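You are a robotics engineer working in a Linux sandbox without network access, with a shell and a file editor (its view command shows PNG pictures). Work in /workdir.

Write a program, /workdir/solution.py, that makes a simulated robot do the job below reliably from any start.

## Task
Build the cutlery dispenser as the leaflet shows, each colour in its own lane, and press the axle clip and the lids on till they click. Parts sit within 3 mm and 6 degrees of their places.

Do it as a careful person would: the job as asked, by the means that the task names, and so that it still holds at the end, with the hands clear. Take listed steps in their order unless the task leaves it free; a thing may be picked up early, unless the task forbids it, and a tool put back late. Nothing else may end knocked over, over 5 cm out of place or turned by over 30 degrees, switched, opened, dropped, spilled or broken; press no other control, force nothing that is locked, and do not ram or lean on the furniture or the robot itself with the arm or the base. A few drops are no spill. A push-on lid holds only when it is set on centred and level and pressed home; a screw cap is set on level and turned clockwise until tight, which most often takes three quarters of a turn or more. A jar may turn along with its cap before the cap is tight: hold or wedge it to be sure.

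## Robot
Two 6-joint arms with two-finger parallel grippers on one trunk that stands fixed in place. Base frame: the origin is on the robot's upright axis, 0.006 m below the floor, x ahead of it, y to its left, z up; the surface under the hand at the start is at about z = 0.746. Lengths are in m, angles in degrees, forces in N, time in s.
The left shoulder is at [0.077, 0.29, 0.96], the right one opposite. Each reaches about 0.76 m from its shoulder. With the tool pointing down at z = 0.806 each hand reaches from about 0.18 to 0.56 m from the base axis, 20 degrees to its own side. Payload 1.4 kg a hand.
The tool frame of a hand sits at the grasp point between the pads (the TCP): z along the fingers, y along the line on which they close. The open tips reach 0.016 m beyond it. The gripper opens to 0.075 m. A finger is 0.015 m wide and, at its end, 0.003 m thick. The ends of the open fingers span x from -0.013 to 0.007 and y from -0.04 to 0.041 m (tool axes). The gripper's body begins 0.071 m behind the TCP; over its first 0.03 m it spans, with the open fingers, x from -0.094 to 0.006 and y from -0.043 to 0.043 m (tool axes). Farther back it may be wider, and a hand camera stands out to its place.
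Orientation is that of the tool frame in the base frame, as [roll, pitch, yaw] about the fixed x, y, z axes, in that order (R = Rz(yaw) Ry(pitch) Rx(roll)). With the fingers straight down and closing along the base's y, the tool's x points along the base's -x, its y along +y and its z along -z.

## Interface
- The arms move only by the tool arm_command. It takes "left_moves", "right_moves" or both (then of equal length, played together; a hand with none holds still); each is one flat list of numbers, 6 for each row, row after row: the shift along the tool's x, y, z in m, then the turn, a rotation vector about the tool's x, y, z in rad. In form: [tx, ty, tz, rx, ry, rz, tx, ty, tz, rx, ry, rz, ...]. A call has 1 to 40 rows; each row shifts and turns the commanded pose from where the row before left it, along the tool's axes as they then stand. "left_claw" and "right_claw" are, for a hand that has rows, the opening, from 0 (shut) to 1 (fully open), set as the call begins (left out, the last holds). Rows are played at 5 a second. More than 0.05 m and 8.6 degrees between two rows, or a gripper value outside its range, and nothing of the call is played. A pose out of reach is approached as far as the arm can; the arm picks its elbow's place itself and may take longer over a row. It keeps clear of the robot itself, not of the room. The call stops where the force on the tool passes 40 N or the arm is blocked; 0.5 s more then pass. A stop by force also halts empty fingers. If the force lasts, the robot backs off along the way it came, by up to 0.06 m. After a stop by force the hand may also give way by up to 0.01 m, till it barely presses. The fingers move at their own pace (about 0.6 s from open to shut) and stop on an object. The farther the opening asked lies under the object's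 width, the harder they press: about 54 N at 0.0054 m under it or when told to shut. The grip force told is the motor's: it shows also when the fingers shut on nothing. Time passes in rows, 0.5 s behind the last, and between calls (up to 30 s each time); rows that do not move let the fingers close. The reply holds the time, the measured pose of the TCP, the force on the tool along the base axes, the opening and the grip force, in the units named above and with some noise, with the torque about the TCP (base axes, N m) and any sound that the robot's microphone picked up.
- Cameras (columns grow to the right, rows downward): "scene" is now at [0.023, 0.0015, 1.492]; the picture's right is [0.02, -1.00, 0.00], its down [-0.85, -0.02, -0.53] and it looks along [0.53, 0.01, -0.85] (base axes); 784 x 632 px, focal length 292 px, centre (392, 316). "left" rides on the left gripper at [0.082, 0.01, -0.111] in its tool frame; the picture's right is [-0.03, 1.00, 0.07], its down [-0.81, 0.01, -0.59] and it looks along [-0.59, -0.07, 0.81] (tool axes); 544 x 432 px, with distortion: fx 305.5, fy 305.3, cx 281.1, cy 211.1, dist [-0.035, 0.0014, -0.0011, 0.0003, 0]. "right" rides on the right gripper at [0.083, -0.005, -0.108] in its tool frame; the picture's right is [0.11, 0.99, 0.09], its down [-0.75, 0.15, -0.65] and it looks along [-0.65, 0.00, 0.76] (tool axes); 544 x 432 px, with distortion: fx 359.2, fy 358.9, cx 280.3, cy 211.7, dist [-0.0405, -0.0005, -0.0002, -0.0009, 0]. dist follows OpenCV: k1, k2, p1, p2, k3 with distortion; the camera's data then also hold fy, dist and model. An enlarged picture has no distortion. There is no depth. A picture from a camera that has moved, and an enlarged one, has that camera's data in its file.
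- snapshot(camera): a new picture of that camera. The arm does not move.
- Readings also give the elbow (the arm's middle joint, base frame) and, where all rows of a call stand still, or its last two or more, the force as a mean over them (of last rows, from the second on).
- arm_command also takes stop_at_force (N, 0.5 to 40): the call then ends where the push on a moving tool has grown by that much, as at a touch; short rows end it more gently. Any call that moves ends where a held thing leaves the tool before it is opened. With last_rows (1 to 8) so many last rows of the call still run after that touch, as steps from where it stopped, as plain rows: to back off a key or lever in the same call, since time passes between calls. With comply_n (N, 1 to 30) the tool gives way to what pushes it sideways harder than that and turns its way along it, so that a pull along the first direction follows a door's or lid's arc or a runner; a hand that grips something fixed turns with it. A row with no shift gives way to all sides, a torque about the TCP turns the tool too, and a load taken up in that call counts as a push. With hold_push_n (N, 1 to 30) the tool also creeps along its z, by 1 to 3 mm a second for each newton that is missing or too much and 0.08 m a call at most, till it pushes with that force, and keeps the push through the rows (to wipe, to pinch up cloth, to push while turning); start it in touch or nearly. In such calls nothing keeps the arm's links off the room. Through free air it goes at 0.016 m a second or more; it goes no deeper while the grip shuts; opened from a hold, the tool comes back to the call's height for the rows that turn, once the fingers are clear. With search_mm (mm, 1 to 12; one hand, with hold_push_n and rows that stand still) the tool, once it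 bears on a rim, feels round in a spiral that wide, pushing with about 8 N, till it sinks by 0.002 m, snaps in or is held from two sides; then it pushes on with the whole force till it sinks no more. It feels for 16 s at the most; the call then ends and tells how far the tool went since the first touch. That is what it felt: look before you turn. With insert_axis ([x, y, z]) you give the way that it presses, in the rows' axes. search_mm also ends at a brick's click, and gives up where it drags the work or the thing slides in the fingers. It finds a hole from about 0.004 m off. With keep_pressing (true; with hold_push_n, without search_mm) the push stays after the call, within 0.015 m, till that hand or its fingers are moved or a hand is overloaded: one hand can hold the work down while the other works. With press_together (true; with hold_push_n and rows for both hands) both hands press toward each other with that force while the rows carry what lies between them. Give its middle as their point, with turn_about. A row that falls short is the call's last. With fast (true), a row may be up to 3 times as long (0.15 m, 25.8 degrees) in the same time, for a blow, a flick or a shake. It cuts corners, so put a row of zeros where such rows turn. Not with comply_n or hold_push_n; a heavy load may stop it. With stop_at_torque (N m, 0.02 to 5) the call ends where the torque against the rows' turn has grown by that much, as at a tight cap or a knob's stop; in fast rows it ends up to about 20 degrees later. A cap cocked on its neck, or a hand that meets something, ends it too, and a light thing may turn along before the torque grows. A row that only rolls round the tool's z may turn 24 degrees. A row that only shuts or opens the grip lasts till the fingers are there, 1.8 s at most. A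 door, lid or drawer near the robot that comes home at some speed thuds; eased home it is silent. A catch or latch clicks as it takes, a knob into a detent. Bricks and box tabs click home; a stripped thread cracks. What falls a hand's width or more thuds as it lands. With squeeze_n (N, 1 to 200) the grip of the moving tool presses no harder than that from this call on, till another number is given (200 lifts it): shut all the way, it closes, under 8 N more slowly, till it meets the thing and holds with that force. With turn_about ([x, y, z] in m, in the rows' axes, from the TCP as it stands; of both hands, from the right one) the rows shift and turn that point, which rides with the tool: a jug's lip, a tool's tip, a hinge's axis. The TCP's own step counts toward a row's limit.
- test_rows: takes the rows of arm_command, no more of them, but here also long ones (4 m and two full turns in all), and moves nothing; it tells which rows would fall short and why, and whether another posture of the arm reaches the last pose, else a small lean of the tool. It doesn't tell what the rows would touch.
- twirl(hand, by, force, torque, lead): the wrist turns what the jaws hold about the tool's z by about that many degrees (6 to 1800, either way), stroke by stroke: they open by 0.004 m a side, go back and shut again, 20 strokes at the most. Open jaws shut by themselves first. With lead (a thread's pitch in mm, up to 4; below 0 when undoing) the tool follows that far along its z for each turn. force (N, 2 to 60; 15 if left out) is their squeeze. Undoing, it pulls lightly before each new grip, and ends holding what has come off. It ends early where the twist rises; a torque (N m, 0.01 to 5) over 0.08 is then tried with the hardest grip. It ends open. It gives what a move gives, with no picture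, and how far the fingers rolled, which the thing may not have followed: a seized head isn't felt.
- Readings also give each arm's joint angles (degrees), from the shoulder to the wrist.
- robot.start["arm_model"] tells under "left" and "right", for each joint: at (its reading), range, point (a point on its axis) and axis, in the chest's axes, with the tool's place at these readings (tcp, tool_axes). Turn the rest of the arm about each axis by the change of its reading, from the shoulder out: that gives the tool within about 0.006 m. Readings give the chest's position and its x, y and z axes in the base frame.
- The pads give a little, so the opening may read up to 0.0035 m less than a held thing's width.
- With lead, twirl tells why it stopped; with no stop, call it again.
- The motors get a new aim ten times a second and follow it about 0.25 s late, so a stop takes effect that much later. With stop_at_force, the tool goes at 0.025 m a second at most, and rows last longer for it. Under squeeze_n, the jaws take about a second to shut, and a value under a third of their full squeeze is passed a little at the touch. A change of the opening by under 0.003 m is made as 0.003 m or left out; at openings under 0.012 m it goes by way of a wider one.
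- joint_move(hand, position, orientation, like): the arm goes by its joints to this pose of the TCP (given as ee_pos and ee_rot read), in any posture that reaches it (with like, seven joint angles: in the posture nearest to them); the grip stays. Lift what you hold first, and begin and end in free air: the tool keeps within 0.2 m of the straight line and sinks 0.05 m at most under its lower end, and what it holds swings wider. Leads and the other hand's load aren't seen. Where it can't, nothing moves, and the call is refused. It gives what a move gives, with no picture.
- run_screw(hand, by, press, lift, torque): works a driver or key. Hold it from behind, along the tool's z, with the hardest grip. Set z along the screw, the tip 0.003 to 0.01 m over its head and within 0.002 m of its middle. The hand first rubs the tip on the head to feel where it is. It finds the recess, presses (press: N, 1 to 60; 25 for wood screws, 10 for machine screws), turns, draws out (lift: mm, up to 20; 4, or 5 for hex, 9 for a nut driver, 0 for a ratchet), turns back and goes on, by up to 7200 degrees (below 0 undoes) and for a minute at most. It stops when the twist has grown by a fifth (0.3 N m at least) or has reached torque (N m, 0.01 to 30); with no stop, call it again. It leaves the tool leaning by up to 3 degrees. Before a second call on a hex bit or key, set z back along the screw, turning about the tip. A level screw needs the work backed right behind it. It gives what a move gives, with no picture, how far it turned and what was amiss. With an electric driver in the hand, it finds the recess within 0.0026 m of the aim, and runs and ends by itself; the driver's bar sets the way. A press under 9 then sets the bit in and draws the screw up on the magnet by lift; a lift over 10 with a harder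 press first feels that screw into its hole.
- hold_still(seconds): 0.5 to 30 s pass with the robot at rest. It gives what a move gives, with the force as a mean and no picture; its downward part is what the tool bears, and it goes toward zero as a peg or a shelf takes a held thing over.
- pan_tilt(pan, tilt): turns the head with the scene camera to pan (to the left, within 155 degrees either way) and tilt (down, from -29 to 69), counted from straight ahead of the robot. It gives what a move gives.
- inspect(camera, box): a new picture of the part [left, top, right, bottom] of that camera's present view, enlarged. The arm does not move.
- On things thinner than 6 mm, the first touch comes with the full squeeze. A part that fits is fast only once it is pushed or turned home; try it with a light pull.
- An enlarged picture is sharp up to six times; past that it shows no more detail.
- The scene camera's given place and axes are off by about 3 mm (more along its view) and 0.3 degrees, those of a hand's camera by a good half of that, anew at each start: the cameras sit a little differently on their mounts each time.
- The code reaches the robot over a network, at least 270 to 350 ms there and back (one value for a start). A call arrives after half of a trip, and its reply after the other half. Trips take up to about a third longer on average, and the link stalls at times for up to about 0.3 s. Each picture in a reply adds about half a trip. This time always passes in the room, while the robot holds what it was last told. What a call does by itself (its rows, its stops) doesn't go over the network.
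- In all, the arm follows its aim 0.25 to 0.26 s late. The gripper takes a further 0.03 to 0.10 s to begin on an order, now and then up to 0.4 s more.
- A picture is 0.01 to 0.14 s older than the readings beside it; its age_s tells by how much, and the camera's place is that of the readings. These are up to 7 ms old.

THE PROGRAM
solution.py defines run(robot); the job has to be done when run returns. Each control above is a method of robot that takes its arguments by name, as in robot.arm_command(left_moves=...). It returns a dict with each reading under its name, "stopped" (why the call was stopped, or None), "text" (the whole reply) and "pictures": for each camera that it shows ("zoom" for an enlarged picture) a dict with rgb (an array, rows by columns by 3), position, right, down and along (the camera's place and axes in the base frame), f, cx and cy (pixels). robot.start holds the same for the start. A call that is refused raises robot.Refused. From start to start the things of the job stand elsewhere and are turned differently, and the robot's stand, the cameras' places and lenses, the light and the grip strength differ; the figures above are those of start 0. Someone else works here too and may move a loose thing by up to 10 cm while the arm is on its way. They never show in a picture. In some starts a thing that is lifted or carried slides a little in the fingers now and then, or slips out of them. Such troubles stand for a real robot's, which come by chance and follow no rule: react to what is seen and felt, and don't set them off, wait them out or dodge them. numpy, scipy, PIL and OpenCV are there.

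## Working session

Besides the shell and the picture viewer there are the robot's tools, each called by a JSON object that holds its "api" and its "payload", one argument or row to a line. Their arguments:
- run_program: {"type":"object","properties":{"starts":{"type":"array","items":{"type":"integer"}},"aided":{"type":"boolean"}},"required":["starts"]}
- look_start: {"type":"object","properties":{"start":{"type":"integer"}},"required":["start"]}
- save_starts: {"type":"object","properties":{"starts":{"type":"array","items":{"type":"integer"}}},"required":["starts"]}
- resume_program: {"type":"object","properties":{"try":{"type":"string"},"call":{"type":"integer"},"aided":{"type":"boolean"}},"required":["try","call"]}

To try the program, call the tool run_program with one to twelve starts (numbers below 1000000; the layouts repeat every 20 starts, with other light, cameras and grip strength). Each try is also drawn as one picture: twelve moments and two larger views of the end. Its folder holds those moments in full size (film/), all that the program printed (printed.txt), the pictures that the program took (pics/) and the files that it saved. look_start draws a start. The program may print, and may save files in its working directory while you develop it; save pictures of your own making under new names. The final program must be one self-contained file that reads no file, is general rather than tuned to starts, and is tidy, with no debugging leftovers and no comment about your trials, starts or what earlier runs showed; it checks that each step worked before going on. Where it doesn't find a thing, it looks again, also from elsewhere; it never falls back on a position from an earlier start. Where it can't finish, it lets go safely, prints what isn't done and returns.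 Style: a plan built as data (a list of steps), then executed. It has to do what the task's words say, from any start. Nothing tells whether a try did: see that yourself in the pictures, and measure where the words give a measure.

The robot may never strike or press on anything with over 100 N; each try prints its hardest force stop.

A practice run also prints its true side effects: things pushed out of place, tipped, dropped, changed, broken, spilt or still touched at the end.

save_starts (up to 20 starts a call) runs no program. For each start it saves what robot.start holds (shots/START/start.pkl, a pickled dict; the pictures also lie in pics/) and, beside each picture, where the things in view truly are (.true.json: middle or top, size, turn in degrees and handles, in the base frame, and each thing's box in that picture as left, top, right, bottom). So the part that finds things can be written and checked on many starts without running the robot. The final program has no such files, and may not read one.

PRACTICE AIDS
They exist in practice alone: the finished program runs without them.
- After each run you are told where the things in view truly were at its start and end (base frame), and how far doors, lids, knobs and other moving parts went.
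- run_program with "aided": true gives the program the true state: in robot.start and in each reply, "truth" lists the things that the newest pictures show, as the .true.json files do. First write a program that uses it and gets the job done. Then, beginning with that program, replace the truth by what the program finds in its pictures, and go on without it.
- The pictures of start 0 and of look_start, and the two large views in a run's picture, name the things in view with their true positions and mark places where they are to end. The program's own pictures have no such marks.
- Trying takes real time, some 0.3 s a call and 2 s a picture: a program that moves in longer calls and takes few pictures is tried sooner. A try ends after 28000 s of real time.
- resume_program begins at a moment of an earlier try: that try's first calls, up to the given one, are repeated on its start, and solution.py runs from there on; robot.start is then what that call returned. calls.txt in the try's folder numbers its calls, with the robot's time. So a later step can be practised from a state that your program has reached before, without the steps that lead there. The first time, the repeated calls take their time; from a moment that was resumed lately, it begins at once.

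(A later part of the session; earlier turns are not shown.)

```bash
cd /workdir && cat src/f_planner.py src/g_eyes.py
```

```text
# ---------------------------------------------------------------- grips and ways

@dataclass(frozen=True, eq=False)
class Grip:
    """Where the fingertips' lower corner lies on a part (kit millimetres) and how the hand stands."""
    corner: np.ndarray
    width: float
    cost: float
    play: float = 0.012

    def tool(self, world):
        return world.sized(self.corner) @ shift(*-FINGER_CORNER)

    def swing(self, world, skew):
        """How the part moves when fingers that come askew by that angle close on it."""
        pivot = shift(*self.tool(world)[:3, 3])
        return pivot @ spin(z=skew) @ inverse(pivot)

    def slid_to(self, world, held):
        """This grip as it is now, with the part at that frame in the tool's axes."""
        corner = inverse(held) @ shift(*FINGER_CORNER)
        return Grip(pose(corner[:3, :3], corner[:3, 3] / world.scale / MM), self.width, 0, self.play)

    def fits(self, world, opening):
        """Whether shut fingers that read this opening can have the part between them."""
        return opening > 0.3 * MM and abs(opening + MM - self.width * world.scale * MM) < 3.5 * MM

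    def opening(self, world):
        return min(self.width * world.scale * MM + self.play, FULL_OPENING)


@dataclass(frozen=True)
class Hold:
    cost: float
    side: str
    grip: Grip
    likeness: np.ndarray
    skew: float = 0.0


@dataclass(frozen=True)
class Handling:
    grips: list
    likenesses: list     # the turns that leave the part as it is
    squeeze: float       # N
    weight: float        # N
    depth: float         # how far the part sinks into its seat, in kit millimetres
    tolerance: float     # how well it has to be lined up for that, in millimetres
    leading: np.ndarray  # its points that have to be lined up
    entry: tuple         # its way into the mouth of its seat, in millimetres from there
    dip: tuple = (0, 0)  # its roll and pitch on that way, in degrees
    catch: float = 0.0   # how far short of its seat it stops without a push, in millimetres
    leeway: float = 2.3  # how far off it may seem when it is in its seat, in millimetres
    berth: float = 0.0   # how far to the left it keeps, clear of a wall, until it is lined up, in millimetres
    sights: tuple = (10, 30)  # the free hand's camera sees it from the first of these distances on that it can
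    way_out: tuple = (0, 0, 1)
    makeshifts: tuple = ()  # grips that only serve to pick the part up or to pass it on

    @property
    def any_grips(self):
        return [*self.grips, *self.makeshifts]

    def way_in(self, sense):
        """The frames of the entry, or of its mirror image."""
        attitude = spin(x=-self.dip[0] * sense) @ spin(y=-self.dip[1])
        return [shift(x * MM, y * sense * MM, z * MM) @ attitude for x, y, z in self.entry]

    def sideways(self, count):
        """A direction across the way out, another one for each count."""
        return turn(2.4 * count * np.array(self.way_out))[:, 1 if self.way_out[2] else 2]


def pinches(axes, tilts, width, cost=6):
    """Grips that close along the y of some axes with the pads' middle at their origin, the hand either way round."""
    return [Grip(axes @ spin(y=180 - tilt) @ spin(z=roll) @ shift(6, 0, 6), width, cost)
            for tilt in tilts for roll in (0, 180)]


EITHER_WAY = [pose(), spin(z=180)]

STRAIGHT_DOWN = (0, 0, 4), (0, 0, -1), (0, 0, -5)
STRAIGHT_AHEAD = (0, -4, 0), (0, 1, 0), (0, 5, 0)
# Parts without a lead-in feel for a wall of their seat, which then guides them.
SIDE_FIRST = (-2.5, -2, 6), (-2.5, -2, -4), (-2, 6, -5), (-1, 3, -9)
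CORNER_FIRST = (4, -1.2, 10), (4, -1.2, 3), (4, -1.2, -2), (3, 5, -3), (-6, 3, -4), (-4, 2, -10)
FROM_THE_WALL = (0, 0, 3), (0, -4, 1), (0, -4, -3), (0, -3, -7), (0, -1, -10), (0, 1, -11), (0, 3, -11)

HANDLING = {
    "tray": Handling(
        grips=[Grip(hand_at((-27.4, -5 * yaw / 90, 8), yaw, tilt), 2.5, abs(tilt - 15) / 30)
               for yaw in (90, -90) for tilt in range(5, 50, 10)]
        + [Grip(hand_at((-5, -93.6, 8), yaw, tilt), 2.5, 2) for yaw in (0, 180) for tilt in (30, 40)],
        likenesses=EITHER_WAY, squeeze=30, weight=0.4,
        depth=5, tolerance=1.2, leading=level(28, 94, 0), entry=STRAIGHT_DOWN),
    "lever": Handling(
        grips=[Grip(hand_at((-38 + tilt / 15, 0, z), 0, tilt), 40, abs(tilt - 20) / 40 + (z > 0))
               for z in (-3, 2) for tilt in range(5, 60, 5)],
        makeshifts=(*pinches(pose(), range(0, 360, 20), 40),
                    *pinches(shift(-38, 0, 8), range(0, 360, 20), 40),
                    *pinches(shift(y=-12) @ spin(x=90), (-30, 0, 30), 17.4),
                    *pinches(shift(y=12) @ spin(x=-90), (-30, 0, 30), 17.4)),
        likenesses=[pose()], squeeze=FULL_SQUEEZE, weight=0.2,
        depth=21, tolerance=0.9, leading=level(6, 20, -6), entry=SIDE_FIRST, dip=(3.5, 0)),
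    "axle": Handling(
        grips=[Grip(hand_at((0, y, z), 90, tilt), width, cost + abs(tilt - 40) / 20) for tilt in (30, 35, 40, 45)
               for y, z, width, cost in ((100, -7, 6, 0), (90, -4.5, 6, 4), (-12, -7, 17.4, 2))],
        likenesses=[spin(y=roll) for roll in range(0, 360, 10)], squeeze=FULL_SQUEEZE, weight=0.5,
        depth=AXLE_LENGTH, tolerance=0.7, leading=np.array([[0, AXLE_LENGTH, 0]] * 9 + [[0, 0, 0]]),
        entry=STRAIGHT_AHEAD, leeway=2.7, way_out=(0, -1, 0)),
    "clip": Handling(
        grips=[Grip(hand_at((tilt / 10 - 3, 0, 28.5), 0, tilt), 5.8, tilt / 40) for tilt in range(0, 60, 5)]
        + [Grip(hand_at((0, tilt / 7 - 6.5, 28), 90, tilt), 21.8, 4 + tilt / 40) for tilt in range(0, 50, 10)],
        makeshifts=(*pinches(shift(0, -4.2, 18) @ spin(z=90), (85, 90, 95), 21.8),
                    *pinches(shift(0, -4.2, 21) @ spin(y=90) @ spin(z=90), [90], CLIP_HEIGHT),
                    *pinches(shift(-3, 0, 14), (90, 120, 150, 180), 5.8)),
        likenesses=EITHER_WAY, squeeze=FULL_SQUEEZE, weight=0.05,
        depth=13, tolerance=0.7, leading=level(8, 1, 3), entry=FROM_THE_WALL, catch=3, berth=4, sights=(-6, 5, 20)),
    "magazine": Handling(
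        grips=[Grip(hand_at((x, 0, 84), 0, tilt), 43.8, abs(x) / 15 + tilt / 60)
               for x in (0, -15, -30, -45, -60) for tilt in range(30, 90, 5)],
        likenesses=EITHER_WAY, squeeze=FULL_SQUEEZE, weight=1.5,
        depth=22, tolerance=1.2, leading=level(86, 20, 0), entry=CORNER_FIRST, dip=(3, 2.5), leeway=5,
        sights=(15, 70, 110)),
    "lid": Handling(
        grips=[Grip(hand_at((x, 0, 3), 0, tilt), 49.6, abs(x) / 60 + tilt / 60)
               for x in (-30, -50, -70) for tilt in range(20, 80, 5)],
        likenesses=EITHER_WAY, squeeze=35, weight=0.3,
        depth=LID_SKIRT, tolerance=0.7, leading=level(88, 22, 0), entry=STRAIGHT_DOWN, catch=4),
}

PRESSES = [Grip(hand_at((0, 0, LID_HEIGHT), yaw, tilt), 0, tilt / 8, 0)
           for yaw in range(-90, 90, 15) for tilt in range(10, 80, 5)]

BACKDROP = Shape([box((235, 300), (-700, 700), (0, 350))], spacing=40)


def raised(frame, height):
    return shift(z=height) @ frame


def drawn_up(tool, distance):
    """The tool's frame after it has risen without moving toward either finger."""
    return shift(*distance * unit(UP - tool[2, 1] * tool[:3, 1] - 0.01 * tool[:3, 2])) @ tool


def drawn_back(tool, distance):
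    """The tool's frame after it has moved back along the middle of its fingers."""
    return tool @ shift(*distance * unit([-0.2, 0, -1]))


def resting(side):
    return hand_at((0.22, 0.52 if side == "left" else -0.52, 1.0))


class Planner:
    """Chooses grips and finds ways that keep the arms and their loads clear of everything."""

    ENOUGH = 0.025
    HANDOVER_COST = 4

    def __init__(self, world):
        self.world = world
        self.whim = 0.0  # how far choices stray from the best, so that a new try does not repeat a failed one

    def obstacles(self, side, without=()):
        world = self.world
        solids = {part: (part.shape, world.enlarged(world.frame(part)))
                  for part in world.parts if part != world.held(side)}
        if STAND in solids:
            solids["backdrop"] = BACKDROP, solids[STAND][1]
        solids["pedestal"] = PEDESTAL, pose()
        solids.update(world.arm_solids(other(side)))
        solids.update({(part, "rest"): (RESTS[part.kind], world.enlarged(frame))
                       for part, frame in world.laid_out.items() if part.kind in RESTS})
        return [(shape, np.linalg.inv(frame)) for name, (shape, frame) in solids.items() if name not in without]

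    def room(self, moving, obstacles, enough=ENOUGH, floor=math.inf):
        """The least clearance of shapes, each at several frames, from the obstacles and the boards."""
        boards = min(self.world.frame("table")[2, 3] + 8 * MM * self.world.scale, floor)
        least = enough
        for shape, frames in moving:
            least = min(least, (frames[:, 2, :3] @ shape.corners.T + frames[:, 2, 3:]).min() - boards)
            for obstacle, back in obstacles:
                if least < -0.005:
                    return least
                if obstacle is not PEDESTAL or shape is not LIMBS[1]:
                    least = obstacle.clearance(shape, back @ frames, least).min()
        return least

    def strain(self, side, part, grip, frames, obstacles):
        """How awkward it is to hold a part at these frames; infinite where it can't be done."""
        world = self.world
        postures = world.posture(side, np.array(frames) @ grip.tool(world))
        slack = world.chain[side].slack(postures).min()
        if slack < 2:
            return math.inf
        solids = list(world.arm_solids(side, postures, grip.opening(world)).values())
        fingers = self.room(solids[:2], obstacles, floor=carry(frames[0], part.shape.corners * world.scale)[:, 2].min())
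        own_load = [(part.shape, np.linalg.inv(world.enlarged(frames[0])))]
        palm_and_camera = [(shape, at[:1]) for shape, at in solids[2:4]]
        body = min(self.room(solids[2:], obstacles), self.room(palm_and_camera, own_load))
        if fingers < 0 or body < 0.003:
            return math.inf
        stretch = max(0.0, 70 - postures[:, 2].min() / DEG)
        roll = abs((frames[0] @ grip.corner)[2, 1])
        return (max(0, 10 - slack) / 3 + (stretch / 20) ** 2 + max(0, stretch - 25) / 2
                + max(0, 3 - fingers / MM) + max(0, 12 - body / MM) / 4 + roll)

    def holds(self, part, frames, grips=None, sides=SIDES, skew=0.0):
        """The ways to hold a part at all of these frames, the easiest first."""
        world, handling, holds = self.world, HANDLING[part.kind], []
        for side in sides:
            obstacles = self.obstacles(side, [part, *world.arm_solids(other(side))])
            for likeness, grip in itertools.product(handling.likenesses, grips or handling.grips):
                strain = self.strain(side, part, grip, np.array(frames) @ likeness @ grip.swing(world, skew), obstacles)
                if strain < math.inf:
                    cost = strain + grip.cost / 2 + abs(skew) / 4 + world.rng.uniform(0, self.whim)
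                    holds.append(Hold(cost, side, grip, likeness, skew))
        return sorted(holds, key=lambda hold: hold.cost)

    def takes(self, part):
        """The ways to take a lying part. Where room is short, the hand may come askew."""
        frame, takes = self.world.frame(part), []
        for skew in (0, 7, -7, 14, -14):
            if sum(take.cost < 3 for take in takes) < 3 and (not skew or frame[2, 2] > 0.9):
                takes += self.holds(part, [frame, raised(frame, 0.04)], HANDLING[part.kind].any_grips, skew=skew)
        return sorted(takes, key=lambda take: take.cost)

    def can_seat(self, side, part, frame):
        """Whether the hand can bring its part to a frame, the way it holds it now."""
        world = self.world
        posture = world.posture(side, frame @ inverse(world.value[part]))
        obstacles = self.obstacles(side, world.arm_solids(other(side)))
        return (world.chain[side].slack(posture) > 0
                and self.room(world.arm_solids(side, posture[None]).values(), obstacles) > -1.5 * MM)

    def can_go(self, side, tool):
        """Whether the arm reaches a frame with ease."""
        return self.world.chain[side].slack(self.world.posture(side, tool)) > 3

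    def go_together(self, giver, part, given, taken, grip, extra=0.0):
        """Whether two hands have room to hold one part at these tool frames."""
        world, opening = self.world, grip.opening(self.world)
        needed = min(0.12 * part.shape.radius - 2 * MM, 0.012) + extra
        return all(shape.clearance(theirs, (inverse(frame) @ their_frame)[None], self.ENOUGH)[0] > needed
                   for theirs, their_frame in world.hand_solids(other(giver), taken, opening).values()
                   for shape, frame in world.hand_solids(giver, given, opening).values())

    def passing(self, part, given, grip):
        """The hold in which the other hand can take a part over with a grip, if there is one."""
        for likeness in HANDLING[part.kind].likenesses:
            tools = given.grip.tool(self.world), likeness @ grip.tool(self.world)
            if (self.go_together(given.side, part, *tools, grip, MM)
                    and self.meeting(given.side, part, *tools) is not None):
                return Hold(0, other(given.side), grip, likeness)
        return None

    def relay(self, part, takes, puts):
        """The holds that lead from taking a part to seating it, if any, and the likeness in which it is seated."""
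        ways = [(take, put) for take in takes for put in puts if take.side != put.side or take.grip is put.grip]
        ways.sort(key=lambda way: way[0].cost + way[1].cost + self.HANDOVER_COST * (way[0].side != way[1].side))
        for take, put in ways:
            holds = [take] if take.side == put.side else [take, self.passing(part, take, put.grip)]
            if holds[-1]:
                return holds, put.likeness
        return None

    def clearings(self, part, faces):
        """Frames in which the part can lie where flat parts have lain."""
        world, obstacles = self.world, self.obstacles("left", [part, *self.world.arm_solids("right")])
        for former, place in world.laid_out.items():
            if former.kind in ("tray", "lid", "magazine"):
                lengthwise = place[:3, np.ptp(former.shape.corners, axis=0).argmax()]
                for face, along, yaw in itertools.product(faces, (0, -0.06, 0.06), range(0, 360, 30)):
                    corners = carry(face, part.shape.corners * world.scale)
                    lying = shift(*-corners.mean(0)[:2], -corners[:, 2].min()) @ face
                    frame = shift(*along * lengthwise) @ place @ spin(z=yaw) @ lying
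                    if self.room([(part.shape, world.enlarged(frame)[None])], obstacles, floor=0) > 0.012:
                        yield frame

    def stopover(self, part, takes, puts, faces):
        """A hold to take the part with and a frame to set it down at, best one from which it can be seated."""
        obstacles = self.obstacles("left", [part, *self.world.arm_solids("right")])

        def strain(hold, frame):
            return self.strain(hold.side, part, hold.grip, [frame, raised(frame, 0.04)], obstacles) + hold.cost

        best = math.inf, None, None
        for frame in self.clearings(part, faces):
            cost, index = min((strain(take, frame), index) for index, take in enumerate(takes[:12:3]))
            if cost < best[0]:
                cost += min([20] + [strain(put, frame @ likeness)
                                    for put in puts[:6] for likeness in HANDLING[part.kind].likenesses])
                best = min(best, (cost, takes[3 * index], frame), key=lambda way: way[0])
        if best[1] is None:
            raise Setback(f"there is no room to set the {part} down")
        return best[1:]

    def meeting(self, giver, part, given, taken):
        """The giving tool's frame at which the other hand can take a part over, if there is one."""
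        world, taker = self.world, other(giver)
        tools = np.array([hand_at((x, -0.04 * inward(giver), z), inward(giver) * yaw, tilt) for x in (0.32, 0.37)
                          for z in (0.94, 0.99) for yaw in range(0, 150, 10) for tilt in range(0, 100, 10)])
        parts = tools @ inverse(given)
        postures = {giver: [world.posture(giver, tools)],
                    taker: [world.posture(taker, drawn_back(parts @ taken, way)) for way in (0, 0.06)]}
        slack = np.min([world.chain[side].slack(angles) for side in SIDES for angles in postures[side]], axis=0)
        obstacles = self.obstacles(giver, [part, *world.arm_solids(taker)])
        for index in np.argsort(50 * tools[:, 2, 3] - 20 * parts[:, 2, 2] - np.minimum(slack, 20))[:60]:
            moving = [(part.shape, world.enlarged(parts[index:index + 1]))]
            for side in SIDES:
                moving += world.arm_solids(side, np.array(postures[side])[:, index]).values()
            if slack[index] > 5 and self.room(moving, obstacles) > 0.02:
                return tools[index]
        return None

    def viewpoint(self, side, points, yaw, tilt, distance, through=(), busy=()):
        """A free tool frame from which the hand's camera sees some points, about from that way and distance.

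        Some things may be in the way of the look, and the other hand may need room at some more frames.
        """
        world, obstacles = self.world, self.obstacles(side)
        for tool in busy:
            solids = world.arm_solids(other(side), world.posture(other(side), tool), FULL_OPENING).values()
            obstacles += [(shape, inverse(frame)) for shape, frame in solids]
        own = world.arm_solids(side)
        screens = {name: solid for name, solid in world.solids().items() if name not in (*own, *through)}
        margin = self.ENOUGH + min(0.006 * self.whim, 0.015)
        changes = itertools.product(range(-5, 6), range(-3, 6), range(-1, 4))
        for aside, flatter, farther in sorted(changes, key=np.linalg.norm):
            attitude = hand_at((0, 0, 0), yaw + 12 * aside, tilt + 10 * flatter)
            seen = carry(attitude @ world.mount[side], (distance + 0.05 * farther) * unit([0, -0.3, 1]))
            tool = shift(*(points.mean(0) - seen)) @ attitude
            posture = world.posture(side, tool)
            if (world.chain[side].slack(posture) > 6
                    and world.hidden(side, tool @ world.mount[side], points, screens).mean() < 0.4
                    and self.room_along(side, posture[None], obstacles, margin) >= margin):
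                return tool
        return None

    def room_along(self, side, postures, obstacles, enough=ENOUGH):
        world = self.world
        moving = list(world.arm_solids(side, postures).values())
        load = world.held(side)
        if load:
            moving.insert(0, (load.shape, world.enlarged(world.tool_at(side, postures) @ world.value[load])))
        return self.room(moving, obstacles, enough)

    def route(self, side, target):
        """Postures that lead the tool to a frame."""
        world, obstacles = self.world, self.obstacles(side)
        chain, start, end = world.chain[side], world.angles[side], world.posture(side, target)
        if chain.slack(end) < -1:
            raise Setback(f"the {side} arm does not reach")
        ends = np.array([world.frame(side), target])
        margins = (0.055, 0.035, 0.018, 0.008) if world.held(side) else (0.03, 0.018, 0.008)
        at_ends = [self.room_along(side, posture[None], obstacles, margins[0]) for posture in (start, end)]

        def passable(vias, margin):
            stops = [start, *vias, end]
            postures = np.vstack([np.linspace(a, b, 3 + int(np.abs(b - a).max() / (2.5 * DEG)))
                                  for a, b in zip(stops, stops[1:])])
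            away = np.linalg.norm(world.tool_at(side, postures)[:, None, :3, 3] - ends[:, :3, 3], axis=2)
            needed = np.minimum((np.array(at_ends) - 0.002 + (0.2 + 5 * margin) * away).min(1), margin)
            needed = np.floor(needed / 0.002) * 0.002
            return all(self.room_along(side, postures[needed == need], obstacles, need + MM) >= need
                       for need in np.unique(needed)[::-1])

        def detours(random_ones):
            yield ends[:0]
            for height in np.arange(0.015, 0.2, 0.025):
                for back in (0, 0.05, 0.12):
                    vias = shift(-back) @ ends
                    vias[:, 2, 3] = np.maximum(ends[:, 2, 3], ends[:, 2, 3].min() + height)
                    yield from (vias[:1], vias[1:], vias)
            for _ in range(random_ones):
                yield np.array([shift(*world.rng.uniform((-0.2, -0.1, 0), (0.03, 0.1, 0.2))) @ end for end in ends])

        for margin in margins:
            for frames in detours(150 if margin < 0.02 else 20):
                vias = [world.posture(side, frame) for frame in frames]
                if all(chain.slack(via) > 1 for via in vias) and passable(vias, margin):
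                    return [*vias, end]
        raise Setback(f"no clear way for the {side} arm")


# ---------------------------------------------------------------- looking

class Eyes:
    """Takes pictures and brings what they show into the world."""

    def __init__(self, robot, world):
        self.robot, self.world = robot, world
        self.whole = {camera: View(camera, picture) for camera, picture in robot.start["pictures"].items()}

    def view(self, camera, points=None):
        """A new picture, enlarged to the neighbourhood of these points if there are any."""
        picture, whole = None, self.whole[camera]
        if points is not None:
            local = carry(inverse(self.world.frame(f"{camera} camera")), points)
            pixels, border = whole.project(local), 0.018 * whole.focal / np.maximum(local[:, 2:], 0.05)
            low, high = np.maximum((pixels - border).min(0), 0), np.minimum((pixels + border).max(0), whole.size)
            share = max(((high - low) / whole.size).max(), 1 / 6)
            if share < 0.8:
                corner = np.clip((low + high - share * whole.size) / 2, 0, (1 - share) * whole.size)
                part = np.r_[corner, corner + share * whole.size].tolist()
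                picture = self.robot.inspect(camera=camera, box=part)["pictures"]["zoom"]
        view = View(camera, picture or self.robot.snapshot(camera=camera)["pictures"][camera])
        self.world.read_view(view)
        return view

    def corners(self, part):
        return carry(self.world.frame(part), part.shape.bounds * self.world.scale)

    def match(self, views, part):
        """How well the part's model fits the pictures, or None if it is out of sight."""
        return self.world.fit(views, [part]).get(part)

    def rematch(self, views, part, sigmas, axes=None):
        """Matches a part that has most likely stayed where it was, but may have moved by that much."""
        world = self.world
        before = world.value, world.covariance.copy()
        stayed = self.match(views, part)
        if stayed is None:
            return None
        after, (world.value, world.covariance) = (world.value, world.covariance), before
        world.unsettle(part, sigmas, axes)
        if world.parent[part] in SIDES:
            world.loosen((world.parent[part], "drift"), 3 * world.DRIFT)
        moved = self.match(views, part) or 0
        if moved > max(stayed + 0.07, world.GOOD_MATCH):
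            return moved
        world.value, world.covariance = after
        return stayed

    def rematch_held(self, views, part):
        """Matches a part that may have slid in the fingers or, if it fits badly, have swung round in them."""
        world, side = self.world, self.world.parent[part]
        score = self.rematch(views, part, SLID, world.frame(side))
        own = [view for view in views if view.camera == side]
        if score is None or score > 0.63 or world.fit(own, [part], keep=False).get(part, 0) > 0.72:
            return
        before = world.value, world.covariance
        best, pads = (max(score + 0.1, 0.68), *before), inverse(world.value[part]) @ shift(z=0.008)
        for angle in range(20, 360, 20):
            world.value, world.covariance = before[0].copy(), before[1].copy()
            world.reframe(part, pads @ spin(y=angle) @ inverse(pads))
            world.unsettle(part, SLID, world.frame(side))
            swung = self.match(views, part) or 0
            if swung > best[0] and not world.overlaps(part):
                best = swung, world.value, world.covariance
        world.value, world.covariance = best[1:]
        if world.value is before[0] and score < 0.47:
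            raise Setback(f"the {part} is not in the hand as it was")

    def overview(self):
        """Overlapping pictures of the whole work area."""
        return [self.view("scene", box((0.28, 0.75), (y - 0.27, y + 0.27), (0.74, 0.8))) for y in (0.33, 0, -0.33)]

    def best_find(self, part, views, lyings, sigmas):
        """Seeks a part that lies in one of some ways, and checks the best finds in close-ups."""
        world, checked = self.world, []
        finds = [find for view in views for lying in lyings for find in world.spot(view, part, lying, sigmas)]
        finds.sort(key=lambda find: -find[0])
        for score, frame in finds[:6]:
            fresh = all(gap(frame, known)[0] > 0.008 or frame[2, :3] @ known[2, :3] < 0.99 for _, known, *_ in checked)
            if score > max(0.4, finds[0][0] - 0.12) and fresh:
                world.place(part, frame, sigmas)
                view = self.view("scene", self.corners(part)) if views[0].camera == "scene" else views[0]
                checked.append((world.credit(view, part), frame, sigmas, view))
        world.forget(part)
        return max(checked, key=lambda find: find[0], default=(0, None, None, None))

    def locate(self, part, views):
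        """Seeks a part as it was laid out and then, unless that is convincing, as it may have fallen."""
        world, size = self.world, self.world.scale * MM
        table, corners = world.frame("table")[2, 3], part.shape.corners * world.scale
        faces = [shift(z=-carry(face, corners)[:, 2].min()) @ face for face in FACES[part.kind]]
        find = self.best_find(part, views, [shift(z=table + LAID_OUT[part.kind] * size)], FOUND)
        for ground in (5, TOP, DECK + MAGAZINE_HEIGHT)[:3 if part in LIDS else 2]:
            if find[0] < world.SURE_MATCH:
                fallen = self.best_find(part, views, [shift(z=table + ground * size) @ face for face in faces], FALLEN)
                find = fallen if fallen[0] > find[0] + 0.06 else find
        score, frame, sigmas, view = find
        if score > world.GOOD_MATCH:
            world.place(part, frame, sigmas)
            self.match([view], part)

    def patch(self, view, points):
        """The pixels that lie between some points."""
        pixels = view.project(carry(inverse(self.world.frame(f"{view.camera} camera")), points))
        hull = cv2.convexHull(np.rint(pixels).astype(np.int32))
        return cv2.fillConvexPoly(np.zeros(view.rgb.shape[:2], np.uint8), hull, 1) > 0

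    def views_of(self, part):
        """New pictures from the cameras that should see a part."""
        world, solids = self.world, self.world.solids()
        return [self.view(camera, None if camera in SIDES else self.corners(part))
                for camera, whole in self.whole.items()
                if len(world.outline(whole, part, solids)) > (8 if camera in SIDES else 3)]

    def lanes(self):
        """Each colour's lane, read from the labels on the stand."""
        world = self.world
        labels = [carry(world.frame(STAND), lane_label(lane) * world.scale * MM) for lane in LANES]
        view = self.view("scene", np.vstack(labels))
        votes = {(colour, lane): view.tint(colour)[self.patch(view, label)].mean()
                 for colour in COLOURS for lane, label in zip(LANES, labels)}
        orders = [dict(zip(order, LANES)) for order in itertools.permutations(COLOURS)]
        return max(orders, key=lambda order: sum(votes[pair] for pair in order.items()))
```

```bash
cd /workdir && cat src/h_builder.py
```

```text
# ---------------------------------------------------------------- the work

FINGERTIPS = box((-12, 12), (-12, 12), [10]) * MM


class Builder:
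    """Carries out the steps of the plan."""

    def __init__(self, robot):
        self.robot = robot
        self.world = World(robot.start)
        self.eyes, self.planner = Eyes(robot, self.world), Planner(self.world)
        self.arms = {side: Arm(robot, self.world, side) for side in SIDES}
        self.lanes, self.turned, self.grips = {}, {}, {}

    # ---- getting ready

    def survey(self, stand):
        """Finds the kit and reads the lanes' colours."""
        if "scene camera" not in self.world.value:
            for arm in self.arms.values():
                arm.jump(resting(arm.side))
            self.robot.pan_tilt(pan=0, tilt=55)
            self.eyes.view("scene")
        self.seek(stand)
        self.lanes = self.eyes.lanes()

    def seek(self, *parts):
        """Looks for parts from the head and, as long as one is missing, with the hands' cameras."""
        world = self.world
        self.take_stock()
        for y, x in itertools.product((0.35, 0.1, -0.1, -0.35), (0.42, 0.6)):
            missing = [part for part in parts if not world.knows(part)]
            view = missing and self.look_down(self.arms[SIDES[y < 0]], (x, y, 0.76), 35 - 100 * abs(y), 30, 0.38)
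            for part in missing if view else ():
                self.eyes.locate(part, [view])
        for part in parts:
            if not world.knows(part):
                raise Setback(f"the {part} is not to be seen")

    def look_down(self, arm, point, yaw, tilt, distance):
        """A hand's picture of a point, if it can take one. The yaw counts toward the other hand."""
        self.park(self.arms[other(arm.side)])
        yaw *= inward(arm.side)
        target = self.planner.viewpoint(arm.side, np.array([point]), yaw, tilt, distance, self.world.parts)
        if target is None:
            return None
        arm.travel(self.planner.route(arm.side, target))
        return self.eyes.view(arm.side)

    def take_stock(self):
        """Looks whether the loose parts are where they were, and seeks those that are not."""
        world = self.world
        for arm in self.arms.values():
            self.park(arm)
        loose = [part for part in world.parts if world.parent[part] == "table"]
        views = loose and [self.eyes.view("scene", np.vstack([self.eyes.corners(part) for part in loose]))]
        for part in loose:
            score = self.eyes.rematch(views, part, NUDGED)
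            if score is not None and score < 0.6:
                world.forget(part)
        views = len(world.parts) < len(KIT) and self.eyes.overview()
        for part in KIT:
            if part not in world.parent and part in self.turned and world.knows(self.bearer(part)):
                self.seek_in_seat(part)
            if part not in world.parent:
                self.eyes.locate(part, views)

    def seek_in_seat(self, part):
        """Looks whether a part that got lost in handling sits in its seat, wholly or partly."""
        world = self.world
        frames = [self.short_of_seat(part, distance) for distance in np.arange(0, 0.7 * self.depth(part), 0.004)]
        view = self.eyes.view("scene", np.vstack([carry(frame, part.shape.bounds * world.scale) for frame in frames]))

        def credit(frame):
            world.place(part, frame, IN_SEAT, self.bearer(part))
            return world.credit(view, part)

        if credit(max(frames, key=credit)) > (0.4 if part == AXLE else 0.65):
            self.eyes.match([view], part)
        else:
            world.forget(part)

    def calibrate(self, arm):
        """Learns an arm's errors from how its camera sees the fingers and the kit."""
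        world, side = self.world, arm.side
        middle = carry(world.frame(STAND), [0, 0, 0.05])
        for aside, yaw, tilt, distance in ((0, 25, 28, 0.4), (0, 60, 15, 0.33), (0.15, -5, 20, 0.36)):
            view = self.look_down(arm, middle - [0, inward(side) * aside, 0], yaw, tilt, distance)
            if view:
                world.fit([view], [(side, 1), (side, -1)])
                world.fit([view], world.parts)
        world.first_places = {part: world.value[part] for part in world.parts}

    def park(self, arm):
        if gap(arm.tool, resting(arm.side))[0] > 0.05 and not self.world.held(arm.side):
            arm.travel(self.planner.route(arm.side, resting(arm.side)))

    # ---- where parts belong

    @staticmethod
    def bearer(part):
        return Part("magazine", part.colour) if part.kind == "lid" else STAND

    def seat(self, part):
        """The frame that the part has in the finished dispenser."""
        world, lane = self.world, self.lanes.get(part.colour, 0)
        base, place = world.frame(self.bearer(part)), {
            "tray": (TRAY_X, 0, TRAY_Z),
            "lever": (BORE_X, lane, BORE_Z),
            "axle": (BORE_X, -SIDE, BORE_Z),
            "clip": (BORE_X, SIDE + 4.9, 55.2),
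            "magazine": ((POCKET_FRONT + POCKET_BACK) / 2, lane, DECK + 0.8),
            "lid": (0, 0, MAGAZINE_HEIGHT - LID_SKIRT)}[part.kind]
        if part == CLIP and world.knows(AXLE):
            base = base @ shift(y=-0.7 * np.clip(self.way_to_go(AXLE), 0, 1.5 * MM))
        return base @ world.sized(shift(*place)) @ self.turned.get(part, pose())

    def short_of_seat(self, part, distance):
        return self.seat(part) @ shift(*np.multiply(HANDLING[part.kind].way_out, distance))

    def depth(self, part):
        return HANDLING[part.kind].depth * self.world.scale * MM

    def way_to_go(self, part):
        return step_between(self.seat(part), self.world.frame(part))[:3] @ HANDLING[part.kind].way_out

    def has_entered(self, part, share=0.0):
        """Whether the part is in its seat by more than that share of the way."""
        if not self.world.knows(self.bearer(part)):
            return False
        to_go = self.way_to_go(part)
        off_line = gap(self.short_of_seat(part, to_go), self.world.frame(part))[0]
        return to_go < (1 - share) * self.depth(part) and off_line < 0.01

    def is_seated(self, part, lenience=1.0):
        handling = HANDLING[part.kind]
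        gaps = [gap(self.seat(part) @ likeness, self.world.frame(part)) for likeness in handling.likenesses]
        return any(max(distance / (handling.leeway * MM), angle / (5 * DEG)) < lenience for distance, angle in gaps)

    def insist_on_seat(self, part):
        if not self.is_seated(part):
            raise Setback(f"the {part} is not in its place")

    # ---- taking parts

    def seating(self, part, spare):
        """The part's frame when it is let go, one for the hand's way out, and those before it enters."""
        there, before = self.short_of_seat(part, spare), self.short_of_seat(part, self.depth(part) + 0.014)
        return [there, raised(there, 0.035), *[before @ HANDLING[part.kind].way_in(sense)[0] for sense in (1, -1)]]

    def present_hold(self, side):
        return Hold(0, side, self.grips[side].slid_to(self.world, self.world.value[self.world.held(side)]), pose())

    def ways_to_hold(self, part, spare):
        """The holds in which the part can be had now, and those in which it can be seated."""
        world, planner, side = self.world, self.planner, self.world.parent.get(part)
        if side not in SIDES or not world.knows(STAND):
            self.seek(STAND, part)
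        seating = self.seating(part, spare)
        if side not in SIDES:
            return planner.takes(part), planner.holds(part, seating)
        present = self.present_hold(side)
        kept, fresh = planner.holds(part, seating, [present.grip], [side]), planner.holds(part, seating)
        return [present], kept if kept and (not fresh or kept[0].cost < fresh[0].cost + 5) else fresh

    def fetch(self, part, spare=0.0):
        """Gets the part into a hand that can seat it, if need be by way of the other hand or a board."""
        for tolerable in (6 + 2 * self.planner.whim, 10, math.inf, math.inf):
            takes, puts = self.ways_to_hold(part, spare)
            if not takes or not puts:
                break
            relay = self.planner.relay(part, takes, [put for put in puts if put.cost < puts[0].cost + tolerable])
            if relay:
                holds, likeness = relay
                self.turned[part] = self.turned.get(part, pose()) @ likeness
                self.pick_up(part, holds[0])
                for hold in holds[1:]:
                    self.hand_over(part, hold)
                return self.arms[holds[-1].side]
            take, frame = self.planner.stopover(part, takes, puts, FACES[part.kind])
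            self.pick_up(part, take)
            self.set_down(self.arms[take.side], frame)
        raise Setback(f"no grip serves for the {part}")

    def pick_up(self, part, hold):
        if self.world.parent[part] != hold.side:
            self.lift(self.grasp(part, hold))

    def set_down(self, arm, frame):
        world, part = self.world, self.world.held(arm.side)

        def target(height):
            return raised(frame, height) @ inverse(world.value[part])

        self.park(self.arms[other(arm.side)])
        arm.travel(self.planner.route(arm.side, target(0.02)), pace=0.025)
        self.watch(arm, part)
        arm.glide(target(0.004), 0.004)
        arm.settle(target(0.002), FINGERTIPS, np.eye(3), 1.5 * MM)
        for height in (-0.001, -0.003, -0.005):
            arm.glide(target(height), 0.002, Arm.NO_THRUST)
            if arm.tool[2, 3] > target(height + 0.002)[2, 3]:
                break
        self.let_go(arm, "table")
        world.place(part, frame, FOUND)
        arm.glide(drawn_up(arm.tool, 0.045), 0.005)

    def grasp(self, part, hold):
        world, arm, grip = self.world, self.arms[hold.side], hold.grip

        def target(height):
            return drawn_up(world.frame(part) @ grip.swing(world, hold.skew) @ grip.tool(world), height)

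        world.reframe(part, hold.likeness)
        self.park(self.arms[other(arm.side)])
        arm.travel(self.planner.route(arm.side, target(0.04)), grip.opening(world))
        may_lean = part == CLIP or (part != AXLE and world.frame(part)[2, 2] < 0.998)
        for height, doubt in ((0.03, 3), (0.005, 0.5)):
            views = [self.eyes.view(arm.side)]
            world.fit(views, [known for known in world.parts if known != part])
            world.unsettle(part, spreads((doubt, doubt, 0.3), (0.2, 0.2, doubt)))
            if (self.eyes.rematch(views, part, FALLEN if may_lean else NUDGED) or 0) < world.GOOD_MATCH:
                world.forget(part)
                raise Setback(f"the {part} is not where it was")
            arm.glide(target(height))
        self.eyes.match([self.eyes.view(arm.side)], part)
        arm.settle(target(0), FINGERTIPS, np.eye(3), 1.2 * MM)
        world.reframe(part, grip.swing(world, hold.skew))
        self.close_on(arm, part, grip)
        return arm

    def lift(self, arm):
        world, start = self.world, arm.tool
        for height in (0.008, 0.02, 0.04):
            arm.glide(raised(start, height), thrust=Arm.NO_THRUST)
        if gap(arm.tool, raised(start, 0.04))[0] > 0.005:
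            arm.glide(raised(start, 0.05), thrust=Arm.NO_THRUST)
        for loose in world.parts:
            if world.parent[loose] == "table" and gap(world.frame(loose), arm.tool)[0] < 0.3 and loose != STAND:
                world.unsettle(loose, spreads((1.5, 1.5, 0), (0, 0, 0.5)))

    def hand_over(self, part, hold):
        world, planner, grip = self.world, self.planner, hold.grip
        giver, taker = self.arms[other(hold.side)], self.arms[hold.side]

        def target(distance):
            return drawn_back(world.frame(part) @ grip.tool(world), distance)

        self.park(taker)
        world.reframe(part, hold.likeness)
        meeting = planner.meeting(giver.side, part, inverse(world.value[part]), grip.tool(world))
        if meeting is None:
            raise Setback("the hands cannot meet")
        giver.travel(planner.route(giver.side, meeting), pace=0.025)
        taker.travel(planner.route(taker.side, target(0.05)), grip.opening(world))
        for distance in (0.025, 0.004, 0):
            self.eyes.rematch_held([self.eyes.view(side) for side in SIDES], part)
            if not planner.go_together(giver.side, part, giver.tool, target(0), grip):
                raise Setback(f"the {part} has slid")
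            if distance:
                taker.glide(target(distance))
        taker.settle(target(0), FINGERTIPS, np.eye(3), MM)
        self.close_on(taker, part, grip)
        giver.set_fingers(self.grips[giver.side].opening(world))
        giver.load = Arm.EMPTY
        giver.glide(drawn_back(giver.tool, 0.05))
        self.park(giver)

    def close_on(self, arm, part, grip):
        world, handling = self.world, HANDLING[part.kind]
        arm.set_fingers(0, handling.squeeze)
        if not grip.fits(world, arm.opening):
            arm.set_fingers(grip.opening(world))
            if world.parent[part] == "table":
                world.forget(part)
            raise Setback(f"the fingers missed the {part}")
        world.attach(part, arm.side)
        world.unsettle(part, spreads((1, 3, 1), 2.5), arm.tool)
        pads = world.frame(part) @ grip.tool(world)
        squared = [1, 3, 5]
        rates = np.linalg.solve(twists(pads), twists(world.frame(part))) @ world.picker(part)
        world.observe(rates[squared], step_between(pads, arm.tool)[squared], spreads(0.5, 1)[squared])
        self.grips[arm.side], arm.heard_click = grip, False
        arm.load = handling.weight, carry(world.value[part], part.shape.middle * world.scale)

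    def let_go(self, arm, carrier):
        world, part = self.world, self.world.held(arm.side)
        if arm.pressure.any():
            arm.push(arm.tool, *Arm.NO_THRUST)
        world.attach(part, carrier)
        world.unsettle(part, spreads(1, 0.001 / part.shape.radius / DEG))
        arm.set_fingers(self.grips[arm.side].opening(world))
        arm.load = Arm.EMPTY

    # ---- seating parts

    def post_lookout(self, arm, part, spare):
        """Sets the free hand where its camera sees the held part from the side, as far down as it can."""
        world, helper, held = self.world, self.arms[other(arm.side)], inverse(self.world.value[part])
        sense = inward(helper.side)
        yaw = sense * min((sense * heading(arm.tool @ spin(z=90)) + 45) % 180 - 45, 75)
        busy = [raised(self.short_of_seat(part, spare), height) @ held for height in (0, 0.035)]
        for height in HANDLING[part.kind].sights:
            sight = self.short_of_seat(part, self.depth(part) + height * MM)
            points = carry(sight, HANDLING[part.kind].leading * world.scale * MM)
            target = self.planner.viewpoint(helper.side, points, yaw, 35, 0.25, [part], busy)
            if target is not None:
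                helper.travel(self.planner.route(helper.side, target), FULL_OPENING)
                return

    def look_at_work(self, part):
        """Pictures of a part from all cameras, each camera placed by what is already built."""
        world, views = self.world, self.eyes.views_of(part)
        world.unsettle(STAND, spreads((0.3, 0.3, 0.05), (0.01, 0.01, 0.05)))
        built = [known for known in world.parts if STAND in (known, world.parent[known]) and known != part]
        if world.fit(views, built).get(STAND, 1) < world.SURE_MATCH and self.eyes.rematch(views, STAND, NUDGED) < 0.45:
            world.forget(STAND)
            raise Setback(f"the {STAND} is not where it was")
        return views

    def watch(self, arm, part):
        """Looks at the held part, which may have slid in the fingers, and at where it is to go."""
        self.world.unsettle(part, SLID / 15, arm.tool)
        self.eyes.rematch_held(self.look_at_work(part), part)

    def aim(self, part, frame):
        """The tool's frame with the held part at this one, the points that matter, and how much each way does."""
        world, handling = self.world, HANDLING[part.kind]
        way, held = frame[:3, :3] @ handling.way_out, world.value[part]
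        points = carry(held, handling.leading * world.scale * MM)
        return frame @ inverse(held), points, np.eye(3) - 0.6 * np.outer(way, way)

    def line_up(self, arm, part, offset):
        """Brings the held part to an offset from the mouth of its seat."""
        tolerance = HANDLING[part.kind].tolerance * MM

        def aim(berth=0.0):
            return self.aim(part, shift(y=berth * MM) @ self.short_of_seat(part, self.depth(part)) @ offset)

        arm.glide(aim(HANDLING[part.kind].berth)[0], 0.005)
        for _ in range(3):
            self.watch(arm, part)
            if arm.correction(*aim())[0] < 1.3 * tolerance:
                break
            arm.settle(*aim(), tolerance)

    def guide(self, arm, part, frame, force=(0, 0, 0)):
        """Moves the held part toward a frame, where it may touch, and adds a force along its axes."""
        target, points, weights = self.aim(part, frame)
        thrust = frame[:3, :3] @ force, points.mean(0)
        distance, angle = gap(arm.tool, target)
        if distance > 0.011 or angle > 2 * DEG:
            arm.glide(target, 0.004, thrust)
        else:
            arm.nudge(arm.correction(target, points, weights)[1], thrust)

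    def slide_in(self, arm, part, spare, aside=pose()):
        """Slides the held part on until a spare distance is left, and tells whether it got there.

        Where it sticks, it is centred and wiggled, unless that pushes the stand along.
        """
        handling, depth, stalls = HANDLING[part.kind], self.depth(part), 0
        way_out, centring = np.array(handling.way_out), np.zeros(3)
        stand, last_seen = self.world.frame(STAND), self.way_to_go(part)
        while self.way_to_go(part) > spare + (1.5 if stalls else 0.5) * MM and not arm.heard_click:
            if stalls == 6 or (stalls > 1 and gap(stand, self.world.frame(STAND))[0] > 0.004):
                return False
            to_go = self.way_to_go(part)
            stride = 0.005 if stalls else np.clip(depth - to_go, 0.005, 0.0075 + depth / 30)
            off_line = step_between(self.short_of_seat(part, to_go) @ aside, self.world.frame(part))[:3] / MM
            centring = np.clip(centring - 0.3 * np.clip(off_line, -3, 3), -2.5, 2.5) * (stalls > 0 and part != AXLE)
            urge = min(stalls, 4) * (0.3 * (stalls > 1) * handling.sideways(stalls) + (0.4 + 2 * depth) * way_out)
            self.guide(arm, part, self.short_of_seat(part, max(to_go - stride, spare - 0.002)) @ aside, centring - urge)
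            if stalls in (2, 5) or (stalls > 1 and part == AXLE) or self.way_to_go(part) < last_seen - 0.035:
                self.watch(arm, part)
                last_seen = self.way_to_go(part)
            stalls = stalls + 1 if self.way_to_go(part) > to_go - max(MM, 0.3 * min(stride, to_go - spare)) else 0
        return True

    def insert(self, arm, part, spare=0.0):
        """Lines the held part up with its seat and slides it in, up to a spare distance."""
        handling, depth = HANDLING[part.kind], self.depth(part)
        outward = (0, 1, 0) if handling.berth else self.seat(part)[:3, 3] - arm.chain.points[0]
        entry = handling.way_in(np.sign(self.seat(part)[:3, 1] @ outward))
        start = self.aim(part, shift(y=2 * handling.berth * MM) @ self.short_of_seat(part, depth + 0.014) @ entry[0])[0]
        headroom = next((up for up in (0.026, 0.013) if self.planner.can_go(arm.side, raised(start, up))), 0)
        arm.travel(self.planner.route(arm.side, raised(start, headroom)), pace=0.025)
        self.post_lookout(arm, part, spare)
        for tried in range(4):
            aside = shift(*handling.sideways(tried) * handling.tolerance * MM * (tried > 0))
            self.watch(arm, part)
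            if not all(self.planner.can_seat(arm.side, part, self.short_of_seat(part, way)) for way in (spare, depth)):
                raise Setback(f"the {part} has slid too far")
            self.line_up(arm, part, aside @ entry[0])
            for offset in entry[1:]:
                if self.way_to_go(part) > depth - 0.007:
                    self.guide(arm, part, self.short_of_seat(part, depth) @ aside @ offset)
            if self.slide_in(arm, part, spare + handling.catch * MM, aside):
                return
            self.back_out(arm, part)
        raise Setback(f"the {part} does not go in")

    def back_out(self, arm, part):
        """Draws the held part out of its seat. The clip first drags the axle, on which it bears, back home."""
        world, clear = self.world, shift(y=HANDLING[part.kind].berth * MM)
        if part == CLIP and world.knows(AXLE):
            self.guide(arm, part, clear @ world.frame(part), (0, 0, -2))
            world.unsettle(AXLE, ENDWISE / 4, self.seat(AXLE))
        self.guide(arm, part, clear @ self.short_of_seat(part, self.depth(part) + 0.014))
        world.unsettle(part, SLID / 2, arm.tool)

    def centre(self, arm, part):
        """Shifts the held part to the middle of the play that its seat leaves."""
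        for _ in range(3):
            self.watch(arm, part)
            if arm.correction(*self.aim(part, self.seat(part)))[0] < 0.7 * HANDLING[part.kind].leeway * MM:
                break
            self.guide(arm, part, self.short_of_seat(part, max(self.way_to_go(part), 0) + 2 * MM))
            self.slide_in(arm, part, 0)

    def leave(self, arm, part):
        """Lets a part go in its seat, and draws the hand up."""
        self.let_go(arm, self.bearer(part))
        arm.glide(drawn_up(arm.tool, 0.035))

    def find_again(self, part):
        """Looks at a part that has been let go."""
        if (self.eyes.rematch(self.look_at_work(part), part, FALLEN) or 0) < self.world.GOOD_MATCH:
            self.world.forget(part)
            raise Setback(f"the {part} is not where it was let go")

    def put_in(self, part):
        arm = self.fetch(part)
        self.insert(arm, part)
        self.centre(arm, part)
        self.leave(arm, part)
        self.find_again(part)
        self.insist_on_seat(part)

    def confirm(self, part):
        """Looks whether a part that only lies in its place is still there, and puts it back if it is not."""
        self.seek(STAND, part)
        if self.world.parent[part] == STAND:
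            self.find_again(part)
        if not self.is_seated(part, lenience=1.2):
            self.put_in(part)

    def find_in_bores(self, part):
        """Looks how far in the axle is. The bores leave it no other way to move."""
        self.world.place(part, self.short_of_seat(part, max(self.way_to_go(part), 0)), IN_SEAT, STAND)
        self.eyes.rematch(self.look_at_work(part), part, ENDWISE, self.seat(part))

    def thread(self, part):
        """Leads the axle by its shaft until it stays in the bores, and from there on by its head."""
        world, spare = self.world, 0.56 * self.depth(part)
        if not world.knows(part):
            self.seek(STAND, part)
        if world.parent[part] != STAND:
            arm = self.fetch(part, spare)
            self.insert(arm, part, spare)
            self.leave(arm, part)
        here = world.frame(part)
        self.turned[part] = self.turned[part] @ spin(y=step_between(self.seat(part), here)[4] / DEG)
        holds = self.planner.holds(part, [here, raised(here, 0.04), *self.seating(part, 0)[:2]])
        if not holds:
            raise Setback(f"no grip serves for the {part}")
        hold = min(holds, key=lambda hold: hold.cost + 10 * bool(world.held(hold.side)))
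        self.unload(self.arms[hold.side])
        self.turned[part] = self.turned[part] @ hold.likeness
        arm = self.grasp(part, hold)
        self.slide_in(arm, part, -0.003)
        self.leave(arm, part)
        self.find_in_bores(part)
        self.insist_on_seat(part)

    # ---- pressing

    @staticmethod
    def bear_down(arm, target, point):
        """Presses harder and harder until there is a click. One that comes between two calls is not heard."""
        with contextlib.suppress(Setback):
            for force in (4, 9, 14, 19, 24, 28, 32):
                if not arm.heard_click:
                    arm.push(target, -force * UP, point)
            arm.push(arm.tool, np.zeros(3), point, rows=6)

    def holds_fast(self, arm, part):
        """Tries the held part with a light pull."""
        before = self.way_to_go(part)
        for _ in range(2):
            self.guide(arm, part, self.short_of_seat(part, before + 0.008))
        return self.way_to_go(part) < before + 0.004

    def snap_on(self, part):
        """Presses the clip on with the hand that holds it."""
        if self.world.parent.get(part) == STAND:
            return
        if self.world.knows(AXLE):
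            self.find_in_bores(AXLE)
        if not self.world.knows(AXLE) or self.way_to_go(AXLE) > 2.5 * MM:
            self.thread(AXLE)
        arm = self.fetch(part)
        try:
            self.insert(arm, part)
        except Setback:
            if not arm.heard_click:
                raise
        held = self.world.value[part]
        self.bear_down(arm, self.seat(part) @ inverse(held), carry(held, [0, 0, 0.01]))
        if not arm.heard_click and not self.holds_fast(arm, part):
            raise Setback(f"the {part} has not clicked")
        self.leave(arm, part)

    def press_on(self, part):
        """Sets a lid on its magazine, and presses on its middle with the fingertips."""
        world, planner = self.world, self.planner
        arm = self.fetch(part)
        self.insert(arm, part)
        self.leave(arm, part)
        self.find_again(part)
        holds = planner.holds(part, self.seating(part, 0)[:2], PRESSES)
        if not holds:
            raise Setback(f"no hand reaches the {part}")
        hold = min(holds, key=lambda hold: hold.cost + (hold.side != arm.side))
        arm, tool = self.arms[hold.side], hold.likeness @ hold.grip.tool(world)
        self.park(self.arms[other(arm.side)])
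        arm.travel(planner.route(arm.side, raised(world.frame(part), 0.025) @ tool))
        arm.set_fingers(0.022)
        self.find_again(part)
        arm.glide(raised(world.frame(part), 0.003) @ tool)
        arm.heard_click = False
        self.bear_down(arm, self.seat(part) @ tool, FINGER_CORNER)
        arm.glide(drawn_up(arm.tool, 0.035))
        if arm.heard_click:
            world.reframe(part, inverse(world.frame(part)) @ self.seat(part))
            world.unsettle(part, spreads(1, 0.5))
        else:
            self.find_again(part)
            self.insist_on_seat(part)

    # ---- when things go wrong

    def recover(self):
        """Brings both hands clear of the work, with what they still hold."""
        world = self.world
        for arm in self.arms.values():
            part = world.held(arm.side)
            if part:
                arm.set_fingers(0, HANDLING[part.kind].squeeze)
                if not self.grips[arm.side].fits(world, arm.opening):
                    world.forget(part)
                    arm.load = Arm.EMPTY
                elif arm.heard_click or (part == AXLE and self.has_entered(part, 0.45)):
                    self.let_go(arm, self.bearer(part))
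                elif self.has_entered(part):
                    self.back_out(arm, part)
            self.withdraw(arm)

    def withdraw(self, arm):
        """Moves a hand that is close to something the way that gains it most room."""
        world, planner, obstacles = self.world, self.planner, self.planner.obstacles(arm.side)

        def room(frame):
            postures = np.linspace(arm.angles, world.posture(arm.side, frame), 4)[1:]
            if arm.chain.slack(postures[-1]) <= 0:
                return -1
            return sum(planner.room_along(arm.side, posture[None], obstacles) for posture in postures)

        if planner.room_along(arm.side, arm.angles[None], obstacles) < 0.015 or arm.tool[2, 3] < 0.82:
            ways = [way(arm.tool, 0.04) for way in (raised, drawn_up, drawn_back)] + [shift(-0.03, 0, 0.02) @ arm.tool]
            arm.glide(max(ways, key=room), thrust=Arm.NO_THRUST)

    def unload(self, arm):
        """Sets down what a hand still holds."""
        part = self.world.held(arm.side)
        if part:
            faces = FACES[part.kind] + [pose(self.world.frame(part)[:3, :3])]
            self.set_down(arm, self.planner.stopover(part, [self.present_hold(arm.side)], [], faces)[1])
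```

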